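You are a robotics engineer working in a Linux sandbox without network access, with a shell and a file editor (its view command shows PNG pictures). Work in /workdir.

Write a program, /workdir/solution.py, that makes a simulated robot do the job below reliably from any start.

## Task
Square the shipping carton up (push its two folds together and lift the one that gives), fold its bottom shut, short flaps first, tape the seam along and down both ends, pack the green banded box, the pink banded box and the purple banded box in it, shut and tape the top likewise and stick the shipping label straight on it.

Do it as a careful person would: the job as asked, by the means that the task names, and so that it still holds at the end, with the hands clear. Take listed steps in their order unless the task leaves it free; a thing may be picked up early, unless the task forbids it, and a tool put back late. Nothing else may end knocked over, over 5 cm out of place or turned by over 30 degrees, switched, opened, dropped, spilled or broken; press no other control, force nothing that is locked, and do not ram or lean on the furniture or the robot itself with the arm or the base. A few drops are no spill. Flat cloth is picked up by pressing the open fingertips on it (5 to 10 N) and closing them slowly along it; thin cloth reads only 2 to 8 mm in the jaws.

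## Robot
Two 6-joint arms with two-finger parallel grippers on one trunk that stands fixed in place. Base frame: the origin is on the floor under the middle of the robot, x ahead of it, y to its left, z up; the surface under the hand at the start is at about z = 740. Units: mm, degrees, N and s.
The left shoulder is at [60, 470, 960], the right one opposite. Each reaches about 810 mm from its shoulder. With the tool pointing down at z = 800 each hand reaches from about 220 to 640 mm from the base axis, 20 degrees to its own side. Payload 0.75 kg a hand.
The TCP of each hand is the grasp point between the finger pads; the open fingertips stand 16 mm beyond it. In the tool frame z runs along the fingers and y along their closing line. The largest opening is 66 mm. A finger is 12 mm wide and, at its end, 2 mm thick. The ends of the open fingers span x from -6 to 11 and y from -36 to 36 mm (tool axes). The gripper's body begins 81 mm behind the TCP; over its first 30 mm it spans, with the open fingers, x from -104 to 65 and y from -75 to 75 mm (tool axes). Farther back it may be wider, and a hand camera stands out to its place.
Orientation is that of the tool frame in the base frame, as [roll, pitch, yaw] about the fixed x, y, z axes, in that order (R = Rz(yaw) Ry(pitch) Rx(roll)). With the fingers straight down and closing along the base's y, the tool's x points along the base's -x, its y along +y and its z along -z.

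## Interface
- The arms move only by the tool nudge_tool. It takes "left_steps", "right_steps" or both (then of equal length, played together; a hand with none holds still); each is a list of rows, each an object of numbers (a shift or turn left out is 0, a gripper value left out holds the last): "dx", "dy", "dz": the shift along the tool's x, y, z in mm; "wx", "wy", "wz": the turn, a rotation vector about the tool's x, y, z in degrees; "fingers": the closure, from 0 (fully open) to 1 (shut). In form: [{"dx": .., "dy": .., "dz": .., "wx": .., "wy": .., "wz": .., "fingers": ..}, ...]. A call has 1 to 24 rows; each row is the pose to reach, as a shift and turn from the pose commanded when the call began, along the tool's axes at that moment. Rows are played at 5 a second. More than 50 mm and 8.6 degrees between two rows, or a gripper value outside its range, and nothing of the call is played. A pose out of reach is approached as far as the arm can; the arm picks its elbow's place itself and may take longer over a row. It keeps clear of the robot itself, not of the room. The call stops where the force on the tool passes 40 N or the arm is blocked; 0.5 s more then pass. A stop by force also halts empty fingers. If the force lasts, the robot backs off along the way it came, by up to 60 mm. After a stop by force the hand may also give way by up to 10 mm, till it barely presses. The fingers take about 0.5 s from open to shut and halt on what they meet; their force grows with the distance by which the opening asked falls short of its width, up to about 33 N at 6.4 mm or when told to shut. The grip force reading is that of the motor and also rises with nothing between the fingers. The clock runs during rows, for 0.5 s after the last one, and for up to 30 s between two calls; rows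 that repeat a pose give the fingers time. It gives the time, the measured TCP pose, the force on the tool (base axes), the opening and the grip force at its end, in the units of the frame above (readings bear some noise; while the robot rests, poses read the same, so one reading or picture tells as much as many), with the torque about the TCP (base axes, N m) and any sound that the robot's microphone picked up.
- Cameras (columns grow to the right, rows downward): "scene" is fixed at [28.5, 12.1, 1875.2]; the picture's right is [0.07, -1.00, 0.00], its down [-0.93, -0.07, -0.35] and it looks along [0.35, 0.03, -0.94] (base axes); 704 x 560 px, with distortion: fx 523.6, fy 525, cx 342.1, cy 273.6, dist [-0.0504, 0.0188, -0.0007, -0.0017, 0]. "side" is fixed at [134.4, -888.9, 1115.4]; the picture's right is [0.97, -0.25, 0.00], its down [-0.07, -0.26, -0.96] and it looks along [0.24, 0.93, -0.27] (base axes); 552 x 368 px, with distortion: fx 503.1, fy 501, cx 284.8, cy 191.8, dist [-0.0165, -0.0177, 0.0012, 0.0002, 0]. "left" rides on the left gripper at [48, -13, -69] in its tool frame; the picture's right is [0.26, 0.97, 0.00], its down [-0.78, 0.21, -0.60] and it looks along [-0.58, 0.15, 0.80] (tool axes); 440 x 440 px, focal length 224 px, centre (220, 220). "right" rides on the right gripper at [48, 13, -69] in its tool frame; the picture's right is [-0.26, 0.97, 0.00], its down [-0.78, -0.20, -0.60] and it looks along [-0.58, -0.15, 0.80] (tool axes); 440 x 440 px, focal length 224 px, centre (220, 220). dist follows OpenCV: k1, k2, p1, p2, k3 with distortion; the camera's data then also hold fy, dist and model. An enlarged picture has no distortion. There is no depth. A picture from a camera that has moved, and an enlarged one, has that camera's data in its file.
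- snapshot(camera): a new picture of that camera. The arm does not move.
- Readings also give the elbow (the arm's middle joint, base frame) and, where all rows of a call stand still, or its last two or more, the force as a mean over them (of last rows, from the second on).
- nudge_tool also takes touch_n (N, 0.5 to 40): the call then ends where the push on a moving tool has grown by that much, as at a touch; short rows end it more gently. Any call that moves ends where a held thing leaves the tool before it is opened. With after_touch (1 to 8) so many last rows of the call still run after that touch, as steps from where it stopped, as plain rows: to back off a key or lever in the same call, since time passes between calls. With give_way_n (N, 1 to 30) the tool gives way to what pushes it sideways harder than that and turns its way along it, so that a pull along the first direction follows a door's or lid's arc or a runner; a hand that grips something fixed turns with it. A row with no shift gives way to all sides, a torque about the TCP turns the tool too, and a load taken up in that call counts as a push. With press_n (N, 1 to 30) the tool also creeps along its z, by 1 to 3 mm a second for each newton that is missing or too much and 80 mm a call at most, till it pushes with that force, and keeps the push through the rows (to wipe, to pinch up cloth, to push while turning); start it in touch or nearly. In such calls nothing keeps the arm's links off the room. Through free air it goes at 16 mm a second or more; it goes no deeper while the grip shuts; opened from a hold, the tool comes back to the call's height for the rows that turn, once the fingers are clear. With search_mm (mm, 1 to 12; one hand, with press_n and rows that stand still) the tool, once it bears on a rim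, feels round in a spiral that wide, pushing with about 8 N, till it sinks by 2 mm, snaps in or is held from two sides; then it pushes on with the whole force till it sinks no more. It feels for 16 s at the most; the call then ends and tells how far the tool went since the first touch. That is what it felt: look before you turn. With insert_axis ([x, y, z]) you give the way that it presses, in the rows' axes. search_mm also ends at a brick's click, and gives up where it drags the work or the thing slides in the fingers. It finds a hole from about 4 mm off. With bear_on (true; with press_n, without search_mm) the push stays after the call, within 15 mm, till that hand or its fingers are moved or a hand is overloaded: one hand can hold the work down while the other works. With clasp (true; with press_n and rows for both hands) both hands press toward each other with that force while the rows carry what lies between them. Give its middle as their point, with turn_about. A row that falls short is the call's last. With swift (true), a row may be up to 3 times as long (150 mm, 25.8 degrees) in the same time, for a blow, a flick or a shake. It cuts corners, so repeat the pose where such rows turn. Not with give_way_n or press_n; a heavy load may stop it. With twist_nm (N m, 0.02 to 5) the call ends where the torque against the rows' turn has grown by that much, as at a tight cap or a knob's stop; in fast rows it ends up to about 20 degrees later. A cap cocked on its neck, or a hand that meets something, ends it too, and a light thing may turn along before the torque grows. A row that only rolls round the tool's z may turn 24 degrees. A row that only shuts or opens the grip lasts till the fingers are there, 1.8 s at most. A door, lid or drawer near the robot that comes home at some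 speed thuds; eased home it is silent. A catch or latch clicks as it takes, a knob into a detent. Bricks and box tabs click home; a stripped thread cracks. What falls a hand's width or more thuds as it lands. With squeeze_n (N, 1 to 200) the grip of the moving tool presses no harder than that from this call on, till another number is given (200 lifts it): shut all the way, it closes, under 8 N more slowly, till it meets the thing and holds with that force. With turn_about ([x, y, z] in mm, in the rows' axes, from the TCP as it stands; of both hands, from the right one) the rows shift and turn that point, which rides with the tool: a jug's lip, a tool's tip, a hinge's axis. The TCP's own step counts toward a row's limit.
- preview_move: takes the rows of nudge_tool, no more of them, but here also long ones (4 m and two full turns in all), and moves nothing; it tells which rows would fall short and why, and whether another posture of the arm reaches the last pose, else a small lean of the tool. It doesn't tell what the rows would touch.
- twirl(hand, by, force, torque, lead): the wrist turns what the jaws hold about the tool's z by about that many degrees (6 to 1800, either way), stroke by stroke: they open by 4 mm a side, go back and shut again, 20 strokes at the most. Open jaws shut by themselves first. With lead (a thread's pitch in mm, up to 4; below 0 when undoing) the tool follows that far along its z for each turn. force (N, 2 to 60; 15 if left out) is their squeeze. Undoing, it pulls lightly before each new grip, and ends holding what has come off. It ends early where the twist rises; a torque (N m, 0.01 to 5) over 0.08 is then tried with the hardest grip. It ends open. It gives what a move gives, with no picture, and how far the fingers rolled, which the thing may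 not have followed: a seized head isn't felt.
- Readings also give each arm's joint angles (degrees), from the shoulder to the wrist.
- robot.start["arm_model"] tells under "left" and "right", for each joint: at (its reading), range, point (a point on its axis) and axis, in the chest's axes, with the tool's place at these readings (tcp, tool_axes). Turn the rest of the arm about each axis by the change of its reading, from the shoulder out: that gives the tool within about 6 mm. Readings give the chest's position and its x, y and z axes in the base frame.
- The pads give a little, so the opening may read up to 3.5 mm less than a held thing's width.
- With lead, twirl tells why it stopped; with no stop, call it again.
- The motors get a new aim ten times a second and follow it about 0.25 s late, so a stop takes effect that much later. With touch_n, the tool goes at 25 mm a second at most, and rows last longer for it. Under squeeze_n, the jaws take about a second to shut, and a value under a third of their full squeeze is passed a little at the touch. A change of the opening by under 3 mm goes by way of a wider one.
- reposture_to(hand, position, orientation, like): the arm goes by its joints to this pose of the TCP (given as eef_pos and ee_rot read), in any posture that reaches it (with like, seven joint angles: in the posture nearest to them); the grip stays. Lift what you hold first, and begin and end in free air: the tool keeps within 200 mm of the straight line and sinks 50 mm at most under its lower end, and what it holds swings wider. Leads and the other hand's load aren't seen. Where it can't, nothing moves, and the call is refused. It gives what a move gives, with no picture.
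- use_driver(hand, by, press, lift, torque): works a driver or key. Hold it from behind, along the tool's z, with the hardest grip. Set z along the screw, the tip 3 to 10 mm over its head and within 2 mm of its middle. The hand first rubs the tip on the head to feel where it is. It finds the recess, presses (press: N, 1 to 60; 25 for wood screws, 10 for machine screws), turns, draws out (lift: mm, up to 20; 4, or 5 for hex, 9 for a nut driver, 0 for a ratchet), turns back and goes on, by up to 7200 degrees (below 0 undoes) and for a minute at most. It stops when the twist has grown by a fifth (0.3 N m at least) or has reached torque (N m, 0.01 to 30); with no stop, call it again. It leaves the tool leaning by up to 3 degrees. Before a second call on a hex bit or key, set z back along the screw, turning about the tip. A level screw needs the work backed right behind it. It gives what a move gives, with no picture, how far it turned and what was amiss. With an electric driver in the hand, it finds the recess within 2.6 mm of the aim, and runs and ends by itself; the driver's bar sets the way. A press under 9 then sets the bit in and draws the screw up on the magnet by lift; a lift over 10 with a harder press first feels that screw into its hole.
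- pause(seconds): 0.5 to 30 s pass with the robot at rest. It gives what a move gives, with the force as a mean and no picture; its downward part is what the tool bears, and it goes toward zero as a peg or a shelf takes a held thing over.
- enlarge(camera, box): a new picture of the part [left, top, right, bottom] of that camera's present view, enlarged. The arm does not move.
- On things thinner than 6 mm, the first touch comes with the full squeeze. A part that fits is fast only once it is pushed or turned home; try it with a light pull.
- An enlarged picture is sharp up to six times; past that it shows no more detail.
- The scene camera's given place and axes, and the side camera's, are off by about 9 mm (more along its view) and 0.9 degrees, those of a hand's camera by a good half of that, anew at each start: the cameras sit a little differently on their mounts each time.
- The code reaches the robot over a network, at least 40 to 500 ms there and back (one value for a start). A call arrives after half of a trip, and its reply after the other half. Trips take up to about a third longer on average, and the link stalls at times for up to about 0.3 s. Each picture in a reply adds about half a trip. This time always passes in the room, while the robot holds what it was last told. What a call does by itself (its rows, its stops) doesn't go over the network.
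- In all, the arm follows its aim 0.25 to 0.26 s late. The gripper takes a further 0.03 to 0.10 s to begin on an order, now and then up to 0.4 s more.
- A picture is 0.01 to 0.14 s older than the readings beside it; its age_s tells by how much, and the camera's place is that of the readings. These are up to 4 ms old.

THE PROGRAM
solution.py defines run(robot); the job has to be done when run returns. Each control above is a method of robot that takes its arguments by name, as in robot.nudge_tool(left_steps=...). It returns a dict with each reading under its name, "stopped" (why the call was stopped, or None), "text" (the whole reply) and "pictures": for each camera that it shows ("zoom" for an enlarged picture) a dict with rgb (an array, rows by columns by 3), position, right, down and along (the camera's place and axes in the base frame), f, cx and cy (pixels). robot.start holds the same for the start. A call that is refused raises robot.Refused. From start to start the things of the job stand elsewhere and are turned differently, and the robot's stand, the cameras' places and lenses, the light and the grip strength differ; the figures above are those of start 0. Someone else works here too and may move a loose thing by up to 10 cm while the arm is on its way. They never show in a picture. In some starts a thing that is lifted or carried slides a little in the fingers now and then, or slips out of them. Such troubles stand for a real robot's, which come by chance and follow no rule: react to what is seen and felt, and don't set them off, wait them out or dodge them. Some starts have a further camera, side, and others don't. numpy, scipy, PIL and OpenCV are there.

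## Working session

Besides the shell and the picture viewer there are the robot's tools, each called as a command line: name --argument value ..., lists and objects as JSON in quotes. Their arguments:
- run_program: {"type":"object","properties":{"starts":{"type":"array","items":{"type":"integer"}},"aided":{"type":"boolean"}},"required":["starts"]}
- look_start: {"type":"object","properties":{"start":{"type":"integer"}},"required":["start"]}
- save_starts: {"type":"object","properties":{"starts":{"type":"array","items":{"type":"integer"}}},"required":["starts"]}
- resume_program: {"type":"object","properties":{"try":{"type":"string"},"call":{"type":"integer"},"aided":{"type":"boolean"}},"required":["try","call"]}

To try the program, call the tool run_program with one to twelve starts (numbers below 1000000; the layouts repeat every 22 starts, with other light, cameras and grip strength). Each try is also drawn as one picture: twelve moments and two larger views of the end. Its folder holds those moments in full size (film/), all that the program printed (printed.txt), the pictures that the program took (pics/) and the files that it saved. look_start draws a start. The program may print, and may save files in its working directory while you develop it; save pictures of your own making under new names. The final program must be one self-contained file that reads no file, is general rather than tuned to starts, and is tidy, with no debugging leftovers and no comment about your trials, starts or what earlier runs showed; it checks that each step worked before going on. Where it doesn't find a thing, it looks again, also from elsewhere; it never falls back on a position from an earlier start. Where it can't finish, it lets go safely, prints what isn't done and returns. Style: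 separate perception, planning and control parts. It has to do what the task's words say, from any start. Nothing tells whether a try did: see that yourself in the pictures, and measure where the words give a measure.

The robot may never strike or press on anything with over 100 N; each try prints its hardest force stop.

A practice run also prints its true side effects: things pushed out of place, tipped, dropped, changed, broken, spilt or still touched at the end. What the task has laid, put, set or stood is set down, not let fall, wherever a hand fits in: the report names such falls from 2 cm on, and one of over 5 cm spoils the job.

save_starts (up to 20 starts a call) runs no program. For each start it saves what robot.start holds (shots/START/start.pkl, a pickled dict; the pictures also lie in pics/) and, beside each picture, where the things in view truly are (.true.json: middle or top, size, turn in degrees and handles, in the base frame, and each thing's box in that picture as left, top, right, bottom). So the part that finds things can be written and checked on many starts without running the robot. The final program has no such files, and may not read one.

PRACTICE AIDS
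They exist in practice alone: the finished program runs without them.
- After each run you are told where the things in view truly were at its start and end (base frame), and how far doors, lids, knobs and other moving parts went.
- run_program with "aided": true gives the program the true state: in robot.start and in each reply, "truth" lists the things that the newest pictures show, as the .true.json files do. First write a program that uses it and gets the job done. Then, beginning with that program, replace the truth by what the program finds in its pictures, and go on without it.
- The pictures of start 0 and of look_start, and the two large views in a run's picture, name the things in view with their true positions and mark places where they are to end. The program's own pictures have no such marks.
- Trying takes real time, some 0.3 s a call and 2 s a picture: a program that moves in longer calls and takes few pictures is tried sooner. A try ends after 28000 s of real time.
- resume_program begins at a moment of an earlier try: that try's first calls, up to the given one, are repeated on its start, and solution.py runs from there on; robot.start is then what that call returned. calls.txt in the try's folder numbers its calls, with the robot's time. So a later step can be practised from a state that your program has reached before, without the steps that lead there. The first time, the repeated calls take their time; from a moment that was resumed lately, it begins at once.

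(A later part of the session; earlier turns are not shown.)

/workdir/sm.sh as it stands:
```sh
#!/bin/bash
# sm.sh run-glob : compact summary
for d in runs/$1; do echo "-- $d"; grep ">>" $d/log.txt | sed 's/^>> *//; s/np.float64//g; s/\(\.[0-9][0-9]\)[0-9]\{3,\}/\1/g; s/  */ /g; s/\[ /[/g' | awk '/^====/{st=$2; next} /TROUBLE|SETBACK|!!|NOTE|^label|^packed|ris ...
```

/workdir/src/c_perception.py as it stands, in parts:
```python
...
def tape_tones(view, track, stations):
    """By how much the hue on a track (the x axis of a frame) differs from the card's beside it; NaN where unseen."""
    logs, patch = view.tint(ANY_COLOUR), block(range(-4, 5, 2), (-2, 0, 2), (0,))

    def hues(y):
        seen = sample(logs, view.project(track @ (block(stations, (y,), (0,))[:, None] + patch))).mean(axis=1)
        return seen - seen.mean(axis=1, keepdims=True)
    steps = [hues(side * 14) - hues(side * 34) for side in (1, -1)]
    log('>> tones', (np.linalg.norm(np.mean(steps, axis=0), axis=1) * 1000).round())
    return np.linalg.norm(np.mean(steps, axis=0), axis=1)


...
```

run_program --starts '[60,66,67,68,69,70,71,72]' --aided true

```text
start 60: the program ran to its end; ended at 1163 s after 528 calls; force stops 1, the hardest at 40 N; side effects: none; picture: runs/069_start60/film.png
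truly, at the start (base frame, mm): shipping carton middle [441.0, 123.0, 742.0], turned -87.0 degrees; green banded box middle [622.0, 494.0, 800.0], turned 109.0 degrees; shipping carton inside top [383.0, 120.0, 826.0], turned -87.0 degrees; pink banded box middle [529.0, 458.0, 800.0], turned 111.0 degrees; purple banded box middle [436.0, 422.0, 800.0], turned 113.0 degrees; shipping label middle [454.0, -413.0, 821.0], turned -92.0 degrees; shipping carton back bottom flap middle [345.0, -48.0, 751.0], turned to 0.0 degrees (shut 90.0, open 0.0); shipping carton right bottom flap middle [351.0, -85.0, 745.0], turned to -0.0 degrees (shut 90.0, open 0.0); shipping carton front bottom flap middle [335.0, 117.0, 742.0], turned to 0.0 degrees (shut 90.0, open 0.0); shipping carton left bottom flap middle [337.0, 155.0, 749.0], turned to 0.0 degrees (shut 90.0, open 0.0); shipping carton back wall middle [451.0, -42.0, 751.0], turned to 178.0 degrees (shut 90.0, open 0.0); shipping carton right wall middle [453.0, -79.0, 745.0], turned to 2.0 degrees (shut 90.0, open 0.0); shipping carton left wall middle [439.0, 160.0, 749.0], turned to 2.0 degrees (shut 90.0, open 0.0); shipping carton back top flap middle [557.0, -36.0, 751.0], turned to 0.0 degrees (shut 90.0, open 0.0); shipping carton front top flap middle [548.0, 129.0, 742.0], turned to 0.0 degrees (shut 90.0, open 0.0); shipping carton left top flap middle [542.0, 166.0, 749.0], turned to 0.0 degrees (shut 90.0, open 0.0)
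truly, at the end (base frame, mm): shipping carton middle [392.0, 43.0, 806.0], turned -31.0 degrees; green banded box middle [417.0, -62.0, 801.0], turned -119.0 degrees; shipping carton inside top [348.0, -29.0, 748.0], turned -31.0 degrees; pink banded box middle [277.0, 15.0, 801.0], turned -122.0 degrees; purple banded box middle [345.0, -28.0, 797.0], turned -120.0 degrees; shipping label middle [321.0, -64.0, 874.0], turned 60.0 degrees; shipping carton back top flap middle [324.0, -64.0, 871.0], turned to 89.9 degrees (shut 90.0, open 0.0); shipping carton right top flap middle [416.0, -69.0, 867.0], turned to 89.8 degrees (shut 90.0, open 0.0); red tape gun middle [442.0, -266.0, 775.0], turned 5.0 degrees; shipping carton back wall middle [302.0, -100.0, 806.0], turned to 89.2 degrees (shut 90.0, open 0.0); label feeder middle [480.0, -413.0, 783.0], turned -92.0 degrees; tape gun board middle [471.0, -343.0, 743.0], turned -92.0 degrees; shipping carton left top flap middle [278.0, 13.0, 867.0], turned to 89.8 degrees (shut 90.0, open 0.0); shipping carton front top flap middle [370.0, 7.0, 871.0], turned to 90.1 degrees (shut 90.0, open 0.0); shipping carton right wall middle [451.0, -92.0, 806.0], turned to 90.8 degrees (shut 90.0, open 0.0); shipping carton left wall middle [243.0, 35.0, 806.0], turned to 90.8 degrees (shut 90.0, open 0.0)
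truly, parts that move: shipping carton back bottom flap turns from 90 (shut) to 0 (open) degrees: 0 at the start, -1.5 to 90.5 on the way, 90 at the end; shipping carton right bottom flap turns from 90 (shut) to 0 (open) degrees: -0 at the start, -0 to 151 on the way, 89.7 at the end; shipping carton front bottom flap turns from 90 (shut) to 0 (open) degrees: 0 at the start, -1.5 to 90.4 on the way, 90 at the end; shipping carton left bottom flap turns from 90 (shut) to 0 (open) degrees: 0 at the start, 0 to 151.6 on the way, 89.7 at the end; shipping carton back wall turns from 90 (shut) to 0 (open) degrees: 178 at the start, 45 to 178 on the way, 89.2 at the end; shipping carton right wall turns from 90 (shut) to 0 (open) degrees: 2 at the start, 2 to 135 on the way, 90.8 at the end; shipping carton left wall turns from 90 (shut) to 0 (open) degrees: 2 at the start, 2 to 135 on the way, 90.8 at the end; shipping carton back top flap turns from 90 (shut) to 0 (open) degrees: 0 at the start, -1.5 to 90.3 on the way, 89.9 at the end

start 66: the program ran to its end; ended at 1365 s after 597 calls; force stops 2, the hardest at 42 N; side effects: none; picture: runs/069_start66/film.png
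truly, at the start (base frame, mm): shipping carton middle [338.0, 125.0, 742.0], turned -53.0 degrees; green banded box middle [474.0, 476.0, 800.0], turned -113.0 degrees; shipping carton inside top [291.0, 90.0, 826.0], turned -53.0 degrees; pink banded box middle [567.0, 440.0, 800.0], turned -111.0 degrees; purple banded box middle [660.0, 404.0, 800.0], turned -109.0 degrees; shipping label middle [406.0, -404.0, 821.0], turned -88.0 degrees; shipping carton front bottom flap middle [253.0, 61.0, 742.0], turned to 0.0 degrees (shut 90.0, open 0.0); shipping carton left bottom flap middle [234.0, 93.0, 749.0], turned to 0.0 degrees (shut 90.0, open 0.0); shipping carton back bottom flap middle [352.0, -71.0, 751.0], turned to 0.0 degrees (shut 90.0, open 0.0); shipping carton left wall middle [316.0, 155.0, 749.0], turned to 2.0 degrees (shut 90.0, open 0.0); shipping carton back wall middle [437.0, -7.0, 751.0], turned to 178.0 degrees (shut 90.0, open 0.0); shipping carton right bottom flap middle [377.0, -99.0, 745.0], turned to -0.0 degrees (shut 90.0, open 0.0); shipping carton right wall middle [460.0, -38.0, 745.0], turned to 2.0 degrees (shut 90.0, open 0.0); shipping carton front top flap middle [424.0, 189.0, 742.0], turned to 0.0 degrees (shut 90.0, open 0.0); shipping carton left top flap middle [398.0, 216.0, 749.0], turned to 0.0 degrees (shut 90.0, open 0.0); shipping carton back top flap middle [522.0, 57.0, 751.0], turned to 0.0 degrees (shut 90.0, open 0.0)
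truly, at the end (base frame, mm): shipping carton middle [396.0, 42.0, 806.0], turned -34.0 degrees; green banded box middle [420.0, -73.0, 801.0], turned -123.0 degrees; shipping carton inside top [349.0, -28.0, 748.0], turned -34.0 degrees; pink banded box middle [276.0, 23.0, 801.0], turned -122.0 degrees; purple banded box middle [348.0, -23.0, 797.0], turned -124.0 degrees; shipping label middle [406.0, -404.0, 821.0], turned -88.0 degrees; shipping carton back top flap middle [323.0, -72.0, 896.0], turned to 52.6 degrees (shut 90.0, open 0.0); label feeder middle [432.0, -403.0, 783.0], turned -88.0 degrees; shipping carton right top flap middle [416.0, -74.0, 868.0], turned to 88.2 degrees (shut 90.0, open 0.0); red tape gun middle [430.0, -248.0, 775.0], turned 6.0 degrees; shipping carton back wall middle [304.0, -99.0, 806.0], turned to 91.2 degrees (shut 90.0, open 0.0); tape gun board middle [418.0, -333.0, 743.0], turned -88.0 degrees; shipping carton front top flap middle [378.0, 15.0, 897.0], turned to 52.5 degrees (shut 90.0, open 0.0); shipping carton left top flap middle [284.0, 17.0, 868.0], turned to 88.2 degrees (shut 90.0, open 0.0); shipping carton right wall middle [451.0, -97.0, 806.0], turned to 88.8 degrees (shut 90.0, open 0.0); shipping carton left wall middle [249.0, 40.0, 806.0], turned to 88.8 degrees (shut 90.0, open 0.0)
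truly, parts that move: shipping carton front bottom flap turns from 90 (shut) to 0 (open) degrees: 0 at the start, -1.5 to 90.4 on the way, 90 at the end; shipping carton left bottom flap turns from 90 (shut) to 0 (open) degrees: 0 at the start, 0 to 144.5 on the way, 89.7 at the end; shipping carton back bottom flap turns from 90 (shut) to 0 (open) degrees: 0 at the start, -1.5 to 90.5 on the way, 90 at the end; shipping carton left wall turns from 90 (shut) to 0 (open) degrees: 2 at the start, 2 to 135 on the way, 88.8 at the end; shipping carton back wall turns from 90 (shut) to 0 (open) degrees: 178 at the start, 45 to 178 on the way, 91.2 at the end; shipping carton right bottom flap turns from 90 (shut) to 0 (open) degrees: -0 at the start, -0 to 155.2 on the way, 89.7 at the end; shipping carton right wall turns from 90 (shut) to 0 (open) degrees: 2 at the start, 2 to 135 on the way, 88.8 at the end; shipping carton front top flap turns from 90 (shut) to 0 (open) degrees: 0 at the start, -3.4 to 90.3 on the way, 52.5 at the end
TROUBLE in seal2 the tape does not take

start 67: the program ran to its end; ended at 1282 s after 514 calls; force stops 1, the hardest at 40 N; side effects: none; picture: runs/069_start67/film.png
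truly, at the start (base frame, mm): green banded box middle [400.0, 465.0, 800.0], turned -107.0 degrees; shipping carton inside top [419.0, 113.0, 826.0], turned -90.0 degrees; pink banded box middle [496.0, 440.0, 800.0], turned -105.0 degrees; purple banded box middle [593.0, 414.0, 800.0], turned -103.0 degrees; shipping label middle [513.0, -417.0, 821.0], turned -90.0 degrees; shipping carton back bottom flap middle [371.0, -52.0, 751.0], turned to 0.0 degrees (shut 90.0, open 0.0); shipping carton right bottom flap middle [375.0, -90.0, 745.0], turned to -0.0 degrees (shut 90.0, open 0.0); shipping carton back wall middle [478.0, -52.0, 751.0], turned to 178.0 degrees (shut 90.0, open 0.0); shipping carton right wall middle [478.0, -90.0, 745.0], turned to 2.0 degrees (shut 90.0, open 0.0); shipping carton front bottom flap middle [371.0, 113.0, 742.0], turned to 0.0 degrees (shut 90.0, open 0.0); shipping carton left bottom flap middle [375.0, 150.0, 749.0], turned to 0.0 degrees (shut 90.0, open 0.0); shipping carton left wall middle [478.0, 150.0, 749.0], turned to 2.0 degrees (shut 90.0, open 0.0); shipping carton back top flap middle [585.0, -52.0, 751.0], turned to 0.0 degrees (shut 90.0, open 0.0); red tape gun middle [511.0, -275.0, 775.0], turned 5.0 degrees; shipping carton front top flap middle [585.0, 113.0, 742.0], turned to 0.0 degrees (shut 90.0, open 0.0); shipping carton left top flap middle [581.0, 150.0, 749.0], turned to 0.0 degrees (shut 90.0, open 0.0)
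truly, at the end (base frame, mm): shipping carton middle [395.0, 43.0, 806.0], turned -35.0 degrees; green banded box middle [419.0, -70.0, 801.0], turned -123.0 degrees; shipping carton inside top [346.0, -26.0, 748.0], turned -35.0 degrees; pink banded box middle [285.0, 20.0, 801.0], turned -126.0 degrees; purple banded box middle [347.0, -30.0, 797.0], turned -125.0 degrees; shipping label middle [324.0, -61.0, 873.0], turned 56.0 degrees; shipping carton back top flap middle [327.0, -65.0, 871.0], turned to 89.8 degrees (shut 90.0, open 0.0); shipping carton right top flap middle [414.0, -75.0, 867.0], turned to 89.8 degrees (shut 90.0, open 0.0); shipping carton back wall middle [303.0, -99.0, 806.0], turned to 92.3 degrees (shut 90.0, open 0.0); shipping carton left top flap middle [284.0, 19.0, 867.0], turned to 89.8 degrees (shut 90.0, open 0.0); shipping carton front top flap middle [371.0, 9.0, 871.0], turned to 90.1 degrees (shut 90.0, open 0.0); shipping carton right wall middle [449.0, -98.0, 806.0], turned to 87.7 degrees (shut 90.0, open 0.0); red tape gun middle [510.0, -273.0, 775.0], turned 6.0 degrees; label feeder middle [539.0, -417.0, 783.0], turned -90.0 degrees; shipping carton left wall middle [249.0, 42.0, 806.0], turned to 87.7 degrees (shut 90.0, open 0.0); goods board middle [496.0, 440.0, 743.0], turned -105.0 degrees
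truly, parts that move: shipping carton back bottom flap turns from 90 (shut) to 0 (open) degrees: 0 at the start, -1.5 to 90.4 on the way, 90 at the end; shipping carton right bottom flap turns from 90 (shut) to 0 (open) degrees: -0 at the start, -0 to 149.1 on the way, 89.7 at the end; shipping carton back wall turns from 90 (shut) to 0 (open) degrees: 178 at the start, 45 to 178 on the way, 92.3 at the end; shipping carton right wall turns from 90 (shut) to 0 (open) degrees: 2 at the start, 2 to 135 on the way, 87.7 at the end; shipping carton front bottom flap turns from 90 (shut) to 0 (open) degrees: 0 at the start, -1.5 to 90.4 on the way, 90 at the end; shipping carton left bottom flap turns from 90 (shut) to 0 (open) degrees: 0 at the start, 0 to 151 on the way, 89.7 at the end; shipping carton left wall turns from 90 (shut) to 0 (open) degrees: 2 at the start, 2 to 135 on the way, 87.7 at the end; shipping carton back top flap turns from 90 (shut) to 0 (open) degrees: 0 at the start, -1.5 to 90.3 on the way, 89.8 at the end

start 68: the program ran to its end; ended at 1128 s after 527 calls; force stops 1, the hardest at 40 N; side effects: none; picture: runs/069_start68/film.png
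truly, at the start (base frame, mm): shipping carton middle [350.0, 129.0, 742.0], turned -85.0 degrees; green banded box middle [384.0, 347.0, 800.0], turned -16.0 degrees; shipping carton inside top [292.0, 124.0, 826.0], turned -85.0 degrees; pink banded box middle [408.0, 444.0, 800.0], turned -14.0 degrees; purple banded box middle [432.0, 541.0, 800.0], turned -12.0 degrees; shipping label middle [402.0, -398.0, 821.0], turned -96.0 degrees; shipping carton back bottom flap middle [259.0, -44.0, 751.0], turned to 0.0 degrees (shut 90.0, open 0.0); shipping carton back wall middle [365.0, -35.0, 751.0], turned to 178.0 degrees (shut 90.0, open 0.0); goods board middle [408.0, 444.0, 743.0], turned -14.0 degrees; shipping carton front bottom flap middle [244.0, 120.0, 742.0], turned to 0.0 degrees (shut 90.0, open 0.0); shipping carton left bottom flap middle [245.0, 158.0, 749.0], turned to 0.0 degrees (shut 90.0, open 0.0); shipping carton left wall middle [347.0, 167.0, 749.0], turned to 2.0 degrees (shut 90.0, open 0.0); shipping carton back top flap middle [471.0, -26.0, 751.0], turned to 0.0 degrees (shut 90.0, open 0.0); shipping carton right top flap middle [470.0, -63.0, 745.0], turned to -0.0 degrees (shut 90.0, open 0.0); shipping carton front top flap middle [456.0, 139.0, 742.0], turned to 0.0 degrees (shut 90.0, open 0.0); shipping carton left top flap middle [449.0, 176.0, 749.0], turned to 0.0 degrees (shut 90.0, open 0.0)
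truly, at the end (base frame, mm): shipping carton middle [392.0, 45.0, 806.0], turned -36.0 degrees; green banded box middle [414.0, -66.0, 801.0], turned 55.0 degrees; pink banded box middle [278.0, 25.0, 801.0], turned 55.0 degrees; purple banded box middle [344.0, -26.0, 797.0], turned 55.0 degrees; shipping label middle [322.0, -59.0, 873.0], turned 54.0 degrees; label feeder middle [428.0, -401.0, 783.0], turned -96.0 degrees; shipping carton back top flap middle [323.0, -61.0, 871.0], turned to 89.9 degrees (shut 90.0, open 0.0); shipping carton right top flap middle [409.0, -74.0, 867.0], turned to 89.8 degrees (shut 90.0, open 0.0); red tape gun middle [413.0, -250.0, 775.0], turned 0.0 degrees; shipping carton back wall middle [298.0, -95.0, 806.0], turned to 92.3 degrees (shut 90.0, open 0.0); tape gun board middle [425.0, -330.0, 743.0], turned -96.0 degrees; shipping carton left top flap middle [281.0, 23.0, 867.0], turned to 89.8 degrees (shut 90.0, open 0.0); goods board middle [408.0, 444.0, 743.0], turned -14.0 degrees; shipping carton front top flap middle [367.0, 11.0, 871.0], turned to 90.1 degrees (shut 90.0, open 0.0); shipping carton right wall middle [443.0, -97.0, 806.0], turned to 87.7 degrees (shut 90.0, open 0.0); shipping carton left wall middle [247.0, 47.0, 806.0], turned to 87.7 degrees (shut 90.0, open 0.0)
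truly, parts that move: shipping carton back bottom flap turns from 90 (shut) to 0 (open) degrees: 0 at the start, 0 to 90.5 on the way, 90 at the end; shipping carton back wall turns from 90 (shut) to 0 (open) degrees: 178 at the start, 45 to 178 on the way, 92.3 at the end; shipping carton front bottom flap turns from 90 (shut) to 0 (open) degrees: 0 at the start, 0 to 90.5 on the way, 90 at the end; shipping carton left bottom flap turns from 90 (shut) to 0 (open) degrees: 0 at the start, 0 to 152.3 on the way, 89.7 at the end; shipping carton left wall turns from 90 (shut) to 0 (open) degrees: 2 at the start, 2 to 135 on the way, 87.7 at the end; shipping carton back top flap turns from 90 (shut) to 0 (open) degrees: 0 at the start, -1.5 to 90.3 on the way, 89.9 at the end; shipping carton right top flap turns from 90 (shut) to 0 (open) degrees: -0 at the start, -0 to 99.1 on the way, 89.8 at the end; shipping carton front top flap turns from 90 (shut) to 0 (open) degrees: 0 at the start, -0.2 to 90.3 on the way, 90.1 at the end

start 69: the program ran to its end; ended at 1068 s after 498 calls; force stops 0; side effects: none; picture: runs/069_start69/film.png
truly, at the start (base frame, mm): shipping carton middle [418.0, 101.0, 742.0], turned -97.0 degrees; green banded box middle [569.0, 420.0, 800.0], turned 103.0 degrees; shipping carton inside top [360.0, 108.0, 826.0], turned -97.0 degrees; pink banded box middle [472.0, 394.0, 800.0], turned 105.0 degrees; purple banded box middle [376.0, 368.0, 800.0], turned 107.0 degrees; shipping label middle [397.0, -402.0, 821.0], turned -97.0 degrees; shipping carton back bottom flap middle [292.0, -49.0, 751.0], turned to 0.0 degrees (shut 90.0, open 0.0); shipping carton right bottom flap middle [291.0,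 -87.0, 745.0], turned to -0.0 degrees (shut 90.0, open 0.0); shipping carton back wall middle [398.0, -63.0, 751.0], turned to 178.0 degrees (shut 90.0, open 0.0); shipping carton front bottom flap middle [313.0, 114.0, 742.0], turned to 0.0 degrees (shut 90.0, open 0.0); shipping carton left bottom flap middle [321.0, 151.0, 749.0], turned to 0.0 degrees (shut 90.0, open 0.0); shipping carton right wall middle [393.0, -100.0, 745.0], turned to 2.0 degrees (shut 90.0, open 0.0); shipping carton left wall middle [423.0, 138.0, 749.0], turned to 2.0 degrees (shut 90.0, open 0.0); shipping carton back top flap middle [503.0, -76.0, 751.0], turned to 0.0 degrees (shut 90.0, open 0.0); goods board middle [472.0, 394.0, 743.0], turned 105.0 degrees; shipping carton front top flap middle [524.0, 87.0, 742.0], turned to 0.0 degrees (shut 90.0, open 0.0)
truly, at the end (base frame, mm): shipping carton middle [400.0, 40.0, 806.0], turned -32.0 degrees; green banded box middle [423.0, -75.0, 801.0], turned -121.0 degrees; shipping carton inside top [355.0, -31.0, 748.0], turned -32.0 degrees; pink banded box middle [283.0, 12.0, 801.0], turned -121.0 degrees; purple banded box middle [353.0, -30.0, 797.0], turned -122.0 degrees; shipping label middle [332.0, -65.0, 873.0], turned 59.0 degrees; label feeder middle [423.0, -405.0, 783.0], turned -97.0 degrees; shipping carton back top flap middle [333.0, -67.0, 871.0], turned to 90.0 degrees (shut 90.0, open 0.0); red tape gun middle [428.0, -252.0, 775.0], turned -1.0 degrees; shipping carton right top flap middle [423.0, -74.0, 867.0], turned to 89.8 degrees (shut 90.0, open 0.0); shipping carton back wall middle [311.0, -103.0, 806.0], turned to 90.0 degrees (shut 90.0, open 0.0); tape gun board middle [420.0, -334.0, 743.0],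 turned -97.0 degrees; shipping carton left top flap middle [287.0, 11.0, 867.0], turned to 89.8 degrees (shut 90.0, open 0.0); goods board middle [472.0, 394.0, 743.0], turned 105.0 degrees; shipping carton front top flap middle [378.0, 5.0, 871.0], turned to 90.1 degrees (shut 90.0, open 0.0); shipping carton right wall middle [459.0, -96.0, 806.0], turned to 90.0 degrees (shut 90.0, open 0.0)
truly, parts that move: shipping carton back bottom flap turns from 90 (shut) to 0 (open) degrees: 0 at the start, -0.8 to 90.5 on the way, 90 at the end; shipping carton right bottom flap turns from 90 (shut) to 0 (open) degrees: -0 at the start, -0 to 150.3 on the way, 89.7 at the end; shipping carton back wall turns from 90 (shut) to 0 (open) degrees: 178 at the start, 45 to 178 on the way, 90 at the end; shipping carton front bottom flap turns from 90 (shut) to 0 (open) degrees: 0 at the start, -1.2 to 90.5 on the way, 90 at the end; shipping carton left bottom flap turns from 90 (shut) to 0 (open) degrees: 0 at the start, 0 to 153.9 on the way, 89.7 at the end; shipping carton right wall turns from 90 (shut) to 0 (open) degrees: 2 at the start, 2 to 135 on the way, 90 at the end; shipping carton left wall turns from 90 (shut) to 0 (open) degrees: 2 at the start, 2 to 135 on the way, 90 at the end; shipping carton back top flap turns from 90 (shut) to 0 (open) degrees: 0 at the start, -1.5 to 90.3 on the way, 90 at the end

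start 70: the program ran to its end; ended at 1252 s after 535 calls; force stops 1, the hardest at 40 N; side effects: none; picture: runs/069_start70/film.png
truly, at the start (base frame, mm): shipping carton middle [349.0, 123.0, 742.0], turned -84.0 degrees; green banded box middle [559.0, 435.0, 800.0], turned 70.0 degrees; shipping carton inside top [291.0, 116.0, 826.0], turned -84.0 degrees; pink banded box middle [464.0, 466.0, 800.0], turned 72.0 degrees; purple banded box middle [369.0, 496.0, 800.0], turned 74.0 degrees; shipping label middle [415.0, -408.0, 821.0], turned -94.0 degrees; label feeder middle [441.0, -410.0, 783.0], turned -94.0 degrees; tape gun board middle [434.0, -339.0, 743.0], turned -94.0 degrees; red tape gun middle [423.0, -266.0, 775.0], turned 1.0 degrees; goods board middle [464.0, 466.0, 743.0], turned 72.0 degrees; shipping carton left wall middle [345.0, 160.0, 749.0], turned to 2.0 degrees (shut 90.0, open 0.0); shipping carton left top flap middle [447.0, 172.0, 749.0], turned to 0.0 degrees (shut 90.0, open 0.0); shipping carton left bottom flap middle [243.0, 149.0, 749.0], turned to 0.0 degrees (shut 90.0, open 0.0); shipping carton front top flap middle [455.0, 135.0, 742.0], turned to 0.0 degrees (shut 90.0, open 0.0)
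truly, at the end (base frame, mm): shipping carton middle [396.0, 37.0, 806.0], turned -32.0 degrees; green banded box middle [422.0, -77.0, 801.0], turned 58.0 degrees; shipping carton inside top [351.0, -34.0, 748.0], turned -32.0 degrees; pink banded box middle [281.0, 10.0, 801.0], turned 58.0 degrees; purple banded box middle [351.0, -33.0, 797.0], turned 58.0 degrees; shipping label middle [325.0, -68.0, 873.0], turned 58.0 degrees; shipping carton back top flap middle [327.0, -70.0, 871.0], turned to 89.9 degrees (shut 90.0, open 0.0); red tape gun middle [405.0, -262.0, 775.0], turned 4.0 degrees; label feeder middle [441.0, -410.0, 783.0], turned -94.0 degrees; shipping carton right top flap middle [418.0, -76.0, 867.0], turned to 89.8 degrees (shut 90.0, open 0.0); shipping carton back wall middle [305.0, -105.0, 806.0], turned to 89.8 degrees (shut 90.0, open 0.0); tape gun board middle [434.0, -339.0, 743.0], turned -94.0 degrees; shipping carton left top flap middle [283.0, 9.0, 867.0], turned to 89.8 degrees (shut 90.0, open 0.0); shipping carton right wall middle [453.0, -99.0, 806.0], turned to 90.2 degrees (shut 90.0, open 0.0); shipping carton front top flap middle [374.0, 2.0, 871.0], turned to 90.1 degrees (shut 90.0, open 0.0); goods board middle [464.0, 466.0, 743.0], turned 72.0 degrees
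truly, parts that move: shipping carton left wall turns from 90 (shut) to 0 (open) degrees: 2 at the start, 2 to 135 on the way, 90.2 at the end; shipping carton left top flap turns from 90 (shut) to 0 (open) degrees: 0 at the start, 0 to 99.1 on the way, 89.8 at the end; shipping carton left bottom flap turns from 90 (shut) to 0 (open) degrees: 0 at the start, 0 to 147.2 on the way, 89.7 at the end; shipping carton front top flap turns from 90 (shut) to 0 (open) degrees: 0 at the start, -1.4 to 90.3 on the way, 90.1 at the end; shipping carton front bottom flap turns from 90 (shut) to 0 (open) degrees: 0 at the start, -1.5 to 90.5 on the way, 90 at the end; shipping carton right bottom flap turns from 90 (shut) to 0 (open) degrees: -0 at the start, -0 to 156.1 on the way, 89.7 at the end; shipping carton back wall turns from 90 (shut) to 0 (open) degrees: 178 at the start, 45 to 178 on the way, 89.8 at the end; shipping carton back top flap turns from 90 (shut) to 0 (open) degrees: 0 at the start, -1.5 to 90.3 on the way, 89.9 at the end

start 71: the program ran to its end; ended at 1147 s after 522 calls; force stops 0; side effects: none; picture: runs/069_start71/film.png
truly, at the start (base frame, mm): shipping carton middle [441.0, 99.0, 742.0], turned -87.0 degrees; green banded box middle [397.0, 390.0, 800.0], turned -65.0 degrees; shipping carton inside top [383.0, 96.0, 826.0], turned -87.0 degrees; pink banded box middle [486.0, 435.0, 800.0], turned -63.0 degrees; purple banded box middle [575.0, 480.0, 800.0], turned -61.0 degrees; shipping label middle [399.0, -405.0, 821.0], turned -88.0 degrees; shipping carton back bottom flap middle [344.0, -72.0, 751.0], turned to 0.0 degrees (shut 90.0, open 0.0); shipping carton back wall middle [451.0, -66.0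, 751.0], turned to 178.0 degrees (shut 90.0, open 0.0); shipping carton right bottom flap middle [350.0, -109.0, 745.0], turned to -0.0 degrees (shut 90.0, open 0.0); shipping carton front bottom flap middle [335.0, 93.0, 742.0], turned to 0.0 degrees (shut 90.0, open 0.0); shipping carton left bottom flap middle [336.0, 131.0, 749.0], turned to 0.0 degrees (shut 90.0, open 0.0); shipping carton left wall middle [439.0, 137.0, 749.0], turned to 2.0 degrees (shut 90.0, open 0.0); shipping carton back top flap middle [557.0, -59.0, 751.0], turned to 0.0 degrees (shut 90.0, open 0.0); shipping carton right top flap middle [555.0, -97.0, 745.0], turned to -0.0 degrees (shut 90.0, open 0.0); red tape gun middle [393.0, -263.0, 775.0], turned 7.0 degrees; shipping carton front top flap middle [547.0, 105.0, 742.0], turned to 0.0 degrees (shut 90.0, open 0.0)
truly, at the end (base frame, mm): shipping carton middle [404.0, 40.0, 806.0], turned -35.0 degrees; green banded box middle [423.0, -74.0, 801.0], turned 56.0 degrees; shipping carton inside top [356.0, -29.0, 748.0], turned -35.0 degrees; pink banded box middle [286.0, 22.0, 801.0], turned 57.0 degrees; purple banded box middle [353.0, -29.0, 797.0], turned 55.0 degrees; shipping label middle [332.0, -64.0, 873.0], turned 55.0 degrees; label feeder middle [426.0, -405.0, 783.0], turned -88.0 degrees; shipping carton back top flap middle [337.0, -68.0, 871.0], turned to 89.8 degrees (shut 90.0, open 0.0); red tape gun middle [399.0, -256.0, 775.0], turned 8.0 degrees; shipping carton right top flap middle [423.0, -78.0, 867.0], turned to 89.8 degrees (shut 90.0, open 0.0); tape gun board middle [413.0, -335.0, 743.0], turned -88.0 degrees; shipping carton back wall middle [313.0, -102.0, 806.0], turned to 92.3 degrees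 (shut 90.0, open 0.0); shipping carton left top flap middle [294.0, 16.0, 867.0], turned to 89.8 degrees (shut 90.0, open 0.0); shipping carton right wall middle [458.0, -101.0, 806.0], turned to 87.7 degrees (shut 90.0, open 0.0); shipping carton front top flap middle [380.0, 6.0, 871.0], turned to 90.1 degrees (shut 90.0, open 0.0); goods board middle [486.0, 435.0, 743.0], turned -63.0 degrees
truly, parts that move: shipping carton back bottom flap turns from 90 (shut) to 0 (open) degrees: 0 at the start, -1.1 to 90.4 on the way, 90 at the end; shipping carton back wall turns from 90 (shut) to 0 (open) degrees: 178 at the start, 45 to 178 on the way, 92.3 at the end; shipping carton right bottom flap turns from 90 (shut) to 0 (open) degrees: -0 at the start, -0 to 155.2 on the way, 89.7 at the end; shipping carton front bottom flap turns from 90 (shut) to 0 (open) degrees: 0 at the start, -1.1 to 90.4 on the way, 90 at the end; shipping carton left bottom flap turns from 90 (shut) to 0 (open) degrees: 0 at the start, 0 to 149.7 on the way, 89.7 at the end; shipping carton left wall turns from 90 (shut) to 0 (open) degrees: 2 at the start, 2 to 135 on the way, 87.7 at the end; shipping carton back top flap turns from 90 (shut) to 0 (open) degrees: 0 at the start, -1.5 to 90.3 on the way, 89.8 at the end; shipping carton right top flap turns from 90 (shut) to 0 (open) degrees: -0 at the start, -0 to 98.8 on the way, 89.8 at the end

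start 72: the program ran to its end; ended at 1128 s after 526 calls; force stops 0; side effects: none; picture: runs/069_start72/film.png
truly, at the start (base frame, mm): shipping carton middle [469.0, 135.0, 742.0], turned -87.0 degrees; green banded box middle [362.0, 407.0, 800.0], turned -56.0 degrees; shipping carton inside top [411.0, 131.0, 826.0], turned -87.0 degrees; pink banded box middle [443.0, 465.0, 800.0], turned -54.0 degrees; purple banded box middle [524.0, 523.0, 800.0], turned -52.0 degrees; shipping label middle [448.0, -399.0, 821.0], turned -90.0 degrees; shipping carton back bottom flap middle [372.0, -36.0, 751.0], turned to 0.0 degrees (shut 90.0, open 0.0); shipping carton right bottom flap middle [377.0, -73.0, 745.0], turned to -0.0 degrees (shut 90.0, open 0.0); shipping carton back wall middle [478.0, -30.0, 751.0], turned to 178.0 degrees (shut 90.0, open 0.0); shipping carton right wall middle [480.0, -68.0, 745.0], turned to 2.0 degrees (shut 90.0, open 0.0); shipping carton front bottom flap middle [363.0, 129.0, 742.0], turned to 0.0 degrees (shut 90.0, open 0.0); shipping carton left bottom flap middle [365.0, 167.0, 749.0], turned to 0.0 degrees (shut 90.0, open 0.0); goods board middle [443.0, 465.0, 743.0], turned -54.0 degrees; shipping carton left wall middle [467.0, 172.0, 749.0], turned to 2.0 degrees (shut 90.0, open 0.0); shipping carton back top flap middle [584.0, -25.0, 751.0], turned to 0.0 degrees (shut 90.0, open 0.0); red tape gun middle [445.0, -257.0, 775.0], turned 5.0 degrees
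truly, at the end (base frame, mm): shipping carton middle [398.0, 42.0, 806.0], turned -32.0 degrees; green banded box middle [421.0, -65.0, 801.0], turned 60.0 degrees; shipping carton inside top [353.0, -29.0, 748.0], turned -32.0 degrees; pink banded box middle [283.0, 15.0, 801.0], turned 58.0 degrees; purple banded box middle [352.0, -28.0, 797.0], turned 59.0 degrees; shipping label middle [330.0, -63.0, 873.0], turned 59.0 degrees; shipping carton back top flap middle [331.0, -65.0, 871.0], turned to 89.9 degrees (shut 90.0, open 0.0); shipping carton right top flap middle [421.0, -72.0, 867.0], turned to 89.8 degrees (shut 90.0, open 0.0); label feeder middle [474.0, -399.0, 783.0], turned -90.0 degrees; shipping carton back wall middle [309.0, -100.0, 806.0], turned to 90.2 degrees (shut 90.0, open 0.0); red tape gun middle [454.0, -247.0, 775.0], turned 5.0 degrees; tape gun board middle [462.0, -329.0, 743.0], turned -90.0 degrees; shipping carton left top flap middle [286.0, 14.0, 867.0], turned to 89.8 degrees (shut 90.0, open 0.0); shipping carton front top flap middle [376.0, 7.0, 871.0], turned to 90.1 degrees (shut 90.0, open 0.0); shipping carton right wall middle [456.0, -94.0, 806.0], turned to 89.8 degrees (shut 90.0, open 0.0); goods board middle [443.0, 465.0, 743.0], turned -54.0 degrees
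truly, parts that move: shipping carton back bottom flap turns from 90 (shut) to 0 (open) degrees: 0 at the start, 0 to 90.5 on the way, 90 at the end; shipping carton right bottom flap turns from 90 (shut) to 0 (open) degrees: -0 at the start, -0 to 150.8 on the way, 89.7 at the end; shipping carton back wall turns from 90 (shut) to 0 (open) degrees: 178 at the start, 45 to 178 on the way, 90.2 at the end; shipping carton right wall turns from 90 (shut) to 0 (open) degrees: 2 at the start, 2 to 135 on the way, 89.8 at the end; shipping carton front bottom flap turns from 90 (shut) to 0 (open) degrees: 0 at the start, 0 to 90.5 on the way, 90 at the end; shipping carton left bottom flap turns from 90 (shut) to 0 (open) degrees: 0 at the start, 0 to 152.8 on the way, 89.7 at the end; shipping carton left wall turns from 90 (shut) to 0 (open) degrees: 2 at the start, 2 to 135 on the way, 89.8 at the end; shipping carton back top flap turns from 90 (shut) to 0 (open) degrees: 0 at the start, -1.5 to 90.3 on the way, 89.9 at the end
```

```bash
cd /workdir; ./sm.sh '069*' 'rise\|packed\|label held'; for d in runs/069*; do echo $d; grep tones $d/log.txt | sed 's/>> tones//; s/  */ /g; s/\.//g' | paste -sd' '; done
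```

```text
-- runs/069_start60
seal: !! #200 ['stopped in row 7 (right hand): the force on the tool passed its limit at 40 N (the readings are from
label: label [3.7 1.3 0. ] 1.13 1.00 1.00
-- runs/069_start66
square: !! #91 ['stopped in row 4 (right hand): the force on the tool passed its limit at 42 N (the readings are from 
square: !! #92 ['stopped in row 4 (right hand): the force on the tool passed its limit at 40 N (the readings are from 
square: SETBACK the robot stopped in row 4 (right hand): the force on the tool passed its limit at 40 N (the readings 
top: !! #408 ['stopped in row 10 (left hand): the held thing left the tool; the commanded pose is now the measured 
seal2: SETBACK the tape does not take
seal2: SETBACK the tape does not take
seal2: SETBACK the tape does not take
seal2: TROUBLE the tape does not take
-- runs/069_start67
seal: !! #159 ['heard: rip', 'stopped in row 3 (right hand): the force on the tool passed its limit at 40 N (the rea
label: label [3.1 -0.3 0. ] 0.54 1.00 1.00
-- runs/069_start68
seal2: !! #451 ['stopped in row 7 (right hand): the force on the tool passed its limit at 40 N (the readings are from
label: label [1.1 -0.5 0. ] -0.03 1.00 1.00
-- runs/069_start69
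top: !! #343 ['stopped in row 3 (left hand): the held thing left the tool; the commanded pose is now the measured o
label: label [1.8 -1.7 0. ] 0.61 1.00 1.00
-- runs/069_start70
seal: !! #199 ['stopped in row 8 (right hand): the force on the tool passed its limit at 40 N (the readings are from
label: label [3.6 0.6 0. ] -0.09 1.00 1.00
-- runs/069_start71
label: label [4.1 -0.3 0. ] 0.13 1.00 1.00
-- runs/069_start72
label: label [2.4 -1.1 0. ] 0.99 1.00 0.92
runs/069_start60
 [498 467 442 418 388 360 328 287 250 210 172 134]  [338 385 400]  [213 211 215]  [471 442 417 393 360 328 292 260 222 186 154 123]  [274 328 418]  [210 199 206]
runs/069_start66
 [428 390 357 327 288 240 186 127 69 47 93 147]  [354 nan nan]  [296 236 223]
runs/069_start67
 [385 338 295 243 206 162 118 73 46 53 80 90]  [230 228 232]  [284 244 243]  [337 271 221 177 148 108 64 43 63 96 120 135]  [198 235 281]  [299 269 265]
runs/069_start68
 [381 338 298 266 207 155 99 50 64 113 170 203]  [nan nan nan]  [248 243 266]  [321 267 246 214 156 100 54 57 112 162 206 236]  [251 nan nan]  [270 248 236]
runs/069_start69
 [369 338 321 276 221 165 107 53 61 116 173 207]  [448 nan nan]  [242 202 229]  [324 284 276 245 194 134 76 43 81 135 185 216]  [172 270 nan]  [268 262 247]
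runs/069_start70
 [362 332 311 268 218 168 122 72 45 57 80 94]  [317 324 345]  [253 210 237]  [315 265 257 229 179 125 73 43 62 101 133 154]  [290 330 407]  [282 281 276]
runs/069_start71
 [123 110 108 104 105 121 144 164 193 229 265 307]  [313 338 351]  [267 231 247]  [120 100 102 106 107 113 122 137 161 192 227 266]  [172 220 nan]  [308 295 267]
runs/069_start72
 [245 178 123 79 47 88 147 203 247 283 319 315]  [nan nan nan]  [277 271 262]  [209 126 72 45 52 101 160 209 242 269 279 278]  [nan nan nan]  [263 237 261]
```

```bash
cd /workdir && grep ">>" runs/069_start66/log.txt | sed -n '/==== seal2/,$p' | cut -c1-200
```

```text
>> ==== seal2 #424 t969
>>     #425 true [358.8 111.3 806. ] az 92.6 up [  0   0 100] th 89 leB=90 baT=53 frT=50 leT=88 riT=88
>>     seen [363.9 108.1  92.1  88.9] 1.00 1.00
>>     #427 true [358.6 111.4 806.1] az 92.5 up [  0   0 100] th 89 baB=90 leB=90 riB=90 baT=53 frT=50 leT=88 riT=88
>>     check [363.9 108.1  92.1  88.9] 1.00 0.99
>>     #439 true [351.4 -29.1 806.2] az 146.1 up [  0   0 100] th 89 baT=52 frT=50 leT=88 riT=88
>>     seen [355.3 -34.  145.7  89.2] 1.00 0.84
>>     homed [ 413.4 -259.1    6.3] [ 425.6 -254.5    6.4] 1.00 0.84
>>     homed [ 425.6 -254.5    6.4] [ 428.6 -255.3    5.7] 0.92 0.66
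>> gun width 21.8 33.1
>>     #452 true [351.3 -29.1 806.3] az 146.2 up [  0   0 100] th 89 baB=90 riB=90 baT=52 frT=50 riT=88
>>     seen [355.4 -34.1 145.6  89.3] 1.00 0.88
>>     #455 true [351.5 -29.1 806.2] az 146.1 up [  0   0 100] th 89 frB=90 leB=90 baT=52 frT=50 leT=88 riT=88
>>     check [356.3 -33.6 144.9  89.2] 0.52 0.94
>> top -1.3048462712877154
>> tape -1 58 out -6 [ 0.5  1.3 -7. ] 21.8 r
>> tape -1 58 out -6 [ 1.1  4.6 -9.1] 21.9 r
>> tape -1 58 out -8 [  1.    4.2 -10.6] 22.0 r
>> SETBACK the tape does not take
>>     #495 true [351.  -29.  806.1] az 146.0 up [  0   0 100] th 89 baT=53 frT=52 leT=88 riT=88
>>     seen [356.  -34.5 145.7  87.8] 1.00 0.83
>>     homed [ 428.6 -255.3    5.7] [ 430.4 -250.4    5.6] 0.95 0.84
>>     homed [ 430.4 -250.4    5.6] [ 434.2 -251.4    5.5] 0.92 0.70
>> gun width 21.6 33.2
>>     #506 true [351.1 -28.9 806.2] az 146.0 up [  0   0 100] th 89 baB=90 riB=90 baT=53 frT=52 riT=88
>>     seen [354.6 -33.6 145.6  89. ] 1.00 0.90
>>     #509 true [351.  -29.  806.1] az 146.1 up [  0   0 100] th 89 frB=90 leB=90 baT=53 frT=52 leT=88 riT=88
>>     check [355.1 -32.9 144.9  88.9] 0.51 0.97
>> top -1.538487924779929
>> tape -1 58 out -4 [ 0.8  2.4 -8.4] 21.6 
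>> tape -1 58 out -4 [ 1.4  3.6 -7.8] 22.3 
>> tape -1 58 out -6 [ 1.6  4.7 -8.5] 22.1 
>> SETBACK the tape does not take
>>     #545 true [350.7 -28.8 806.1] az 146.0 up [  0   0 100] th 89 baT=53 frT=52 leT=88 riT=88
>>     seen [355.9 -34.4 145.6  87.5] 1.00 0.84
>>     homed [ 434.2 -251.4    5.5] [ 438.  -247.2    5.5] 0.96 0.86
>>     homed [ 438.  -247.2    5.5] [ 440.  -248.4    5.1] 0.92 0.69
>> gun width 21.9 33.5
>>     #556 true [350.4 -28.9 806.2] az 146.1 up [  0   0 100] th 89 baB=90 riB=90 baT=53 frT=52 riT=88
>>     seen [354.4 -33.4 145.5  89.1] 1.00 0.80
>>     #559 true [350.7 -28.8 806.1] az 146.0 up [  0   0 100] th 89 frB=90 leB=90 baT=53 frT=52 leT=88 riT=88
>>     check [355.2 -32.6 144.6  89. ] 0.53 0.94
>> top -1.314394796257261
>> tape -1 58 out -5 [ 1.   2.4 -8.5] 21.9 
>> tape -1 58 out -6 [ 1.5  3.  -7.9] 22.0 
>> tape -1 58 out -8 [ 1.   3.2 -9.1] 22.2 
>> SETBACK the tape does not take
>> TROUBLE the tape does not take
```

```bash
cd /workdir && awk '/==== seal2/{f=1} f' runs/069_start66/log.txt | sed -n '/top -1.30/,/SETBACK/p' | cut -c1-170; echo; awk '/==== seal /{f=1} f' runs/069_start66/log.txt | sed -n '/>> top/,/tape 0 -55/p' | cut -c1-170 | head -24
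```

```text
>> top -1.3048462712877154
  #462 t1045 r tip 626 -205 870 err -0.1 2.3 2.9 r0.6 F -16 -2 1 w21.8 q 6 58 61 83 74 -53
  #463 t1046 r tip 626 -205 870 err -0.2 2.4 1.7 r0.5 F -16 -1 1 w21.8 q 6 58 61 84 74 -53
  #464 t1047 r tip 626 -205 870 err -0.5 1.4 -1.1 r0.4 F -12 -2 -1 w21.8 q 6 59 61 84 75 -53
  #465 t1048 r tip 613 -196 870 err -3.4 6.2 -3.6 r1.4 F 25 0 -13 w21.8 q 7 57 65 85 74 -56
     !! ['heard: rip']
  #466 t1049 r tip 608 -193 870 err -0.1 1.7 -1.4 r1.3 F 26 -1 -13 w21.8 q 7 56 67 85 73 -57
  #467 t1053 r tip 608 -193 915 err -1.2 1.0 -3.8 r1.7 F 24 -1 -14 w21.8 q 7 51 68 84 74 -54
>> tape -1 58 out -6 [ 0.5  1.3 -7. ] 21.8 r
  #468 t1055 r tip 626 -205 915 err 1.1 -1.9 3.8 r0.8 F -18 -1 0 w21.9 q 5 53 61 82 75 -49
  #469 t1058 r tip 626 -205 870 err 1.7 -1.6 4.3 r1.0 F -16 -2 2 w21.9 q 6 58 61 83 75 -53
  #470 t1059 r tip 626 -205 870 err 1.4 1.3 3.8 r1.0 F 2 0 -1 w21.9 q 6 58 60 84 74 -53
  #471 t1060 r tip 626 -205 870 err 0.7 1.2 0.7 r0.3 F -6 0 1 w21.9 q 6 59 61 83 74 -52
  #472 t1061 r tip 613 -196 870 err -5.5 4.1 -5.8 r1.1 F 25 -2 -13 w21.9 q 7 57 66 85 74 -56
  #473 t1063 r tip 608 -193 870 err -1.6 -1.5 -3.5 r1.0 F 26 -2 -12 w21.9 q 7 56 68 86 73 -58
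  #474 t1067 r tip 608 -193 915 err -3.6 -1.3 -6.2 r1.4 F 24 -1 -12 w21.9 q 7 50 69 84 74 -54
>> tape -1 58 out -6 [ 1.1  4.6 -9.1] 21.9 r
  #475 t1068 r tip 626 -205 915 err -0.0 -2.0 3.6 r0.4 F -18 -1 -1 w21.9 q 6 53 62 82 75 -48
  #476 t1071 r tip 626 -205 870 err 0.2 -2.1 2.1 r0.5 F -17 -2 2 w21.9 q 6 58 61 83 75 -53
  #477 t1072 r tip 626 -205 870 err 0.6 -0.6 1.6 r0.3 F -16 -2 1 w21.9 q 6 58 60 83 75 -53
  #478 t1074 r tip 613 -196 870 err -5.5 5.7 -7.9 r1.4 F 25 -2 -13 w21.9 q 7 57 65 85 74 -56
  #479 t1075 r tip 607 -192 870 err -2.0 -0.8 -3.6 r1.3 F 26 -2 -12 w21.9 q 7 56 68 86 73 -58
  #480 t1079 r tip 607 -192 915 err -2.8 -0.6 -8.3 r1.3 F 22 -2 -13 w22.0 q 7 51 69 84 74 -54
>> tape -1 58 out -8 [  1.    4.2 -10.6] 22.0 r
  #481 t1081 r tip 626 -205 915 err -0.5 -2.6 1.6 r0.2 F -16 -1 -1 w22.0 q 5 53 62 82 75 -49
>> SETBACK the tape does not take

>> top -2.111837976993229
  #210 t516 r tip 627 -202 951 err 1.1 -1.6 2.2 r0.8 F -19 -2 -3 w21.8 q 6 52 56 79 78 -42
  #211 t518 r tip 627 -202 951 err 1.9 -1.2 4.4 r0.7 F 0 1 -1 w21.8 q 6 52 56 80 78 -42
  #212 t519 r tip 627 -202 951 err -1.5 1.1 -3.5 r0.5 F 18 1 -7 w21.8 q 6 52 57 80 78 -42
  #213 t520 r tip 627 -202 951 err 0.0 0.8 1.1 r0.4 F -5 1 -8 w21.8 q 6 52 56 80 78 -42
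  #214 t521 r tip 614 -194 951 err -1.2 1.6 -4.2 r0.7 F 28 -1 -10 w21.8 q 7 50 62 81 77 -45
     !! ['heard: rip']
  #215 t522 r tip 612 -192 951 err 0.4 -0.4 -4.4 r0.7 F 28 -1 -10 w21.8 q 7 50 62 81 77 -45
  #216 t526 r tip 612 -192 996 err -0.9 0.1 -8.5 r0.5 F 8 -2 -12 w21.8 q 7 46 61 79 78 -40
     !! ['heard: rip']
>> tape -1 58 out -2 [ 0.6  1.8 -8.6] 21.8 rr
  #217 t532 r tip 590 -178 1071 err 0.7 1.1 -5.6 r0.9 F 22 3 -3 w21.8 q 11 33 64 68 70 -41
  #218 t538 r tip 523 -134 1117 err 6.8 -8.7 2.7 r1.3 F 18 3 0 w21.8 q 21 13 79 53 52 -48
  #219 t541 r tip 484 -109 1145 err -1.3 0.3 -1.1 r0.6 F 14 8 0 w21.8 q 32 6 84 36 43 -41
  #220 t543 r tip 484 -109 1137 err -2.8 -1.2 3.4 r0.8 F 7 4 8 w21.8 q 32 5 85 37 42 -43
     !! ['heard: rip']
  #221 t544 r tip 484 -109 1140 err -3.3 -2.0 0.3 r1.2 F -1 0 0 w21.8 q 32 5 85 36 42 -43
  #222 t547 r tip 443 -82 1139 err -2.3 -2.4 0.4 r1.5 F 10 5 8 w21.8 q 38 2 89 29 39 -35
     !! ['heard: rip']
>> tape 0 -55 out 4 [-3.3  5.3 -0.4] 21.8 r
>> top -1.3048462712877154
  #462 t1045 r tip 626 -205 870 err -0.1 2.3 2.9 r0.6 F -16 -2 1 w21.8 q 6 58 61 83 74 -53
  #463 t1046 r tip 626 -205 870 err -0.2 2.4 1.7 r0.5 F -16 -1 1 w21.8 q 6 58 61 84 74 -53
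  #464 t1047 r tip 626 -205 870 err -0.5 1.4 -1.1 r0.4 F -12 -2 -1 w21.8 q 6 59 61 84 75 -53
```

```bash
cd /workdir && grep -h ">> tape -1" runs/06[2-9]*/log.txt | sed 's/>> tape -1 58 //; s/  */ /g' | paste -sd'|' | cut -c1-6000; ls runs/069_start66/film
```

```text
out 1 [ 1.5 4.7 -8.2] 21.9 rr|out 1 [ 1.9 2.7 -6.7] 22.1 rr|out -5 [ 1.3 2.8 -10.5] 22.0 rr|out -4 [ 1.8 3.9 -5.5] 22.2 rr|out -3 [ 1. 1.9 -10.9] 21.8 rr|out -1 [ 1. 5.5 -11.6] 21.7 rr|out -3 [ 1. 4. -10.3] 21.8 rr|out -1 [ 0.7 3.4 -9.1] 21.8 rr|out -3 [ 0.4 3. -10.8] 21.7 rr|out 0 [ 0.3 2.4 -8.9] 22.0 rr|out -2 [ 2.4 4.1 -5.6] 22.1 rr|out -2 [ 1.4 2.8 -7.8] 21.8 rr|out -0 [ 1.8 7.4 -13.1] 21.9 rr|out -3 [ 1.9 2.3 -8.5] 22.1 rr|out 1 [ 1.6 3. -4.1] 22.1 rrr|out -3 [ 1. 1.9 -9.2] 21.6 rr|out -3 [ 0.7 5.1 -9.6] 21.6 rr|out -5 [0.2 1. 0.7] 21.8 rrr|out -5 [ 1.2 4.9 -9.4] 21.8 rr|out -6 [ 3.3 2.8 -2.9] 23.1 rr|out -3 [ 5. 2.3 -6.6] 23.1 rr|out -5 [ 1. 4.1 -8.5] 21.6 rr|out -5 [ 0.5 1.9 -4.8] 21.9 rrr|out -4 [ 1. 3.4 -11.4] 22.0 rr|out -1 [ 1.4 3.3 -8.7] 21.8 rr|out -2 [ 1.3 4.8 -8.6] 22.1 rr|out -0 [ 3.9 4.7 -2.2] 22.5 rr|out -4 [ 1.3 5.6 -5.8] 21.7 rr|out -3 [ 0.7 2.8 -6.8] 22.0 rr|out -3 [ 0.7 3.1 -9.4] 21.9 rr|out -0 [ 0.9 2.7 -3.4] 22.0 rrr|out 0 [ 1.1 3.5 -3.3] 22.1 rrr|out -6 [ 0.6 4. -9.6] 21.9 rr|out -2 [ 0.6 2.8 -3. ] 22.1 rrr|out -4 [ 0.8 3. -7.1] 22.1 rrr|out 3 [ 0.4 2.4 -7.6] 21.7 rr|out -5 [ 0.7 3.8 -10.1] 21.6 rr|out -4 [ 0.2 3.7 -3.4] 22.0 rrr|out -5 [ 2.2 3.8 -5.5] 22.0 rr|out -2 [ 2.2 7.8 -11.7] 22.6 rsrr|out -6 [ 4.6 3.7 -2.9] 22.5 rr|out 1 [ 4.8 5.8 -11.1] 22.8 rr|out -8 [ 3.6 3.8 -7.2] 22.9 rr|out -3 [ 2. 2.1 -7. ] 22.3 rr|out -1 [ 1.2 4.9 -5.1] 22.1 rrr|out -2 [ 0.7 5.1 -6.9] 22.2 rrr|out -6 [ 1.3 4.3 -9.1] 21.8 rr|out -3 [ 1.2 3.3 -6.6] 22.2 rr|out -2 [ 0.4 3.6 -6.2] 21.7 rrr|out -1 [ 1.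 4.2 -8.8] 21.9 rr|out -4 [ 1.6 3.4 -9.4] 22.3 rr|out -3 [ 1.9 5.7 -6.5] 22.3 rr|out -2 [ 0.6 1.8 -8.6] 21.8 rr|out -6 [ 0.5 1.3 -7. ] 21.8 r|out -6 [ 1.1 4.6 -9.1] 21.9 r|out -8 [ 1. 4.2 -10.6] 22.0 r|out -4 [ 0.8 2.4 -8.4] 21.6 |out -4 [ 1.4 3.6 -7.8] 22.3 |out -6 [ 1.6 4.7 -8.5] 22.1 |out -5 [ 1. 2.4 -8.5] 21.9 |out -6 [ 1.5 3. -7.9] 22.0 |out -8 [ 1. 3.2 -9.1] 22.2 |out -4 [ 0.4 2.9 -5.2] 21.8 rrr|out -2 [ 1.1 4. -8.8] 22.0 rr|out -3 [ 0.9 3.7 -11.1] 21.9 rr|out -3 [ 1.2 3. -8. ] 22.1 rr|out -5 [ 1.4 4.3 -7.6] 21.7 rr|out 2 [ 0.6 3.8 -9.1] 21.8 rsrr|out -4 [ 0.4 2.2 -8.5] 21.9 rr|out -1 [ 1.8 5.8 -8.3] 21.9 rr|out -3 [ 2.5 3.7 -8.9] 22.0 rr|out -2 [ 3. 4.3 -7.4] 22.3 rr|out -4 [ 1.1 3.1 -8.8] 21.9 rr|out -4 [ 0.8 3.8 -7.2] 21.9 rr
00_0s.png
01_50s.png
02_101s.png
03_150s.png
04_213s.png
05_332s.png
06_469s.png
07_642s.png
08_894s.png
09_1045s.png
10_1226s.png
11_1365s.png
```

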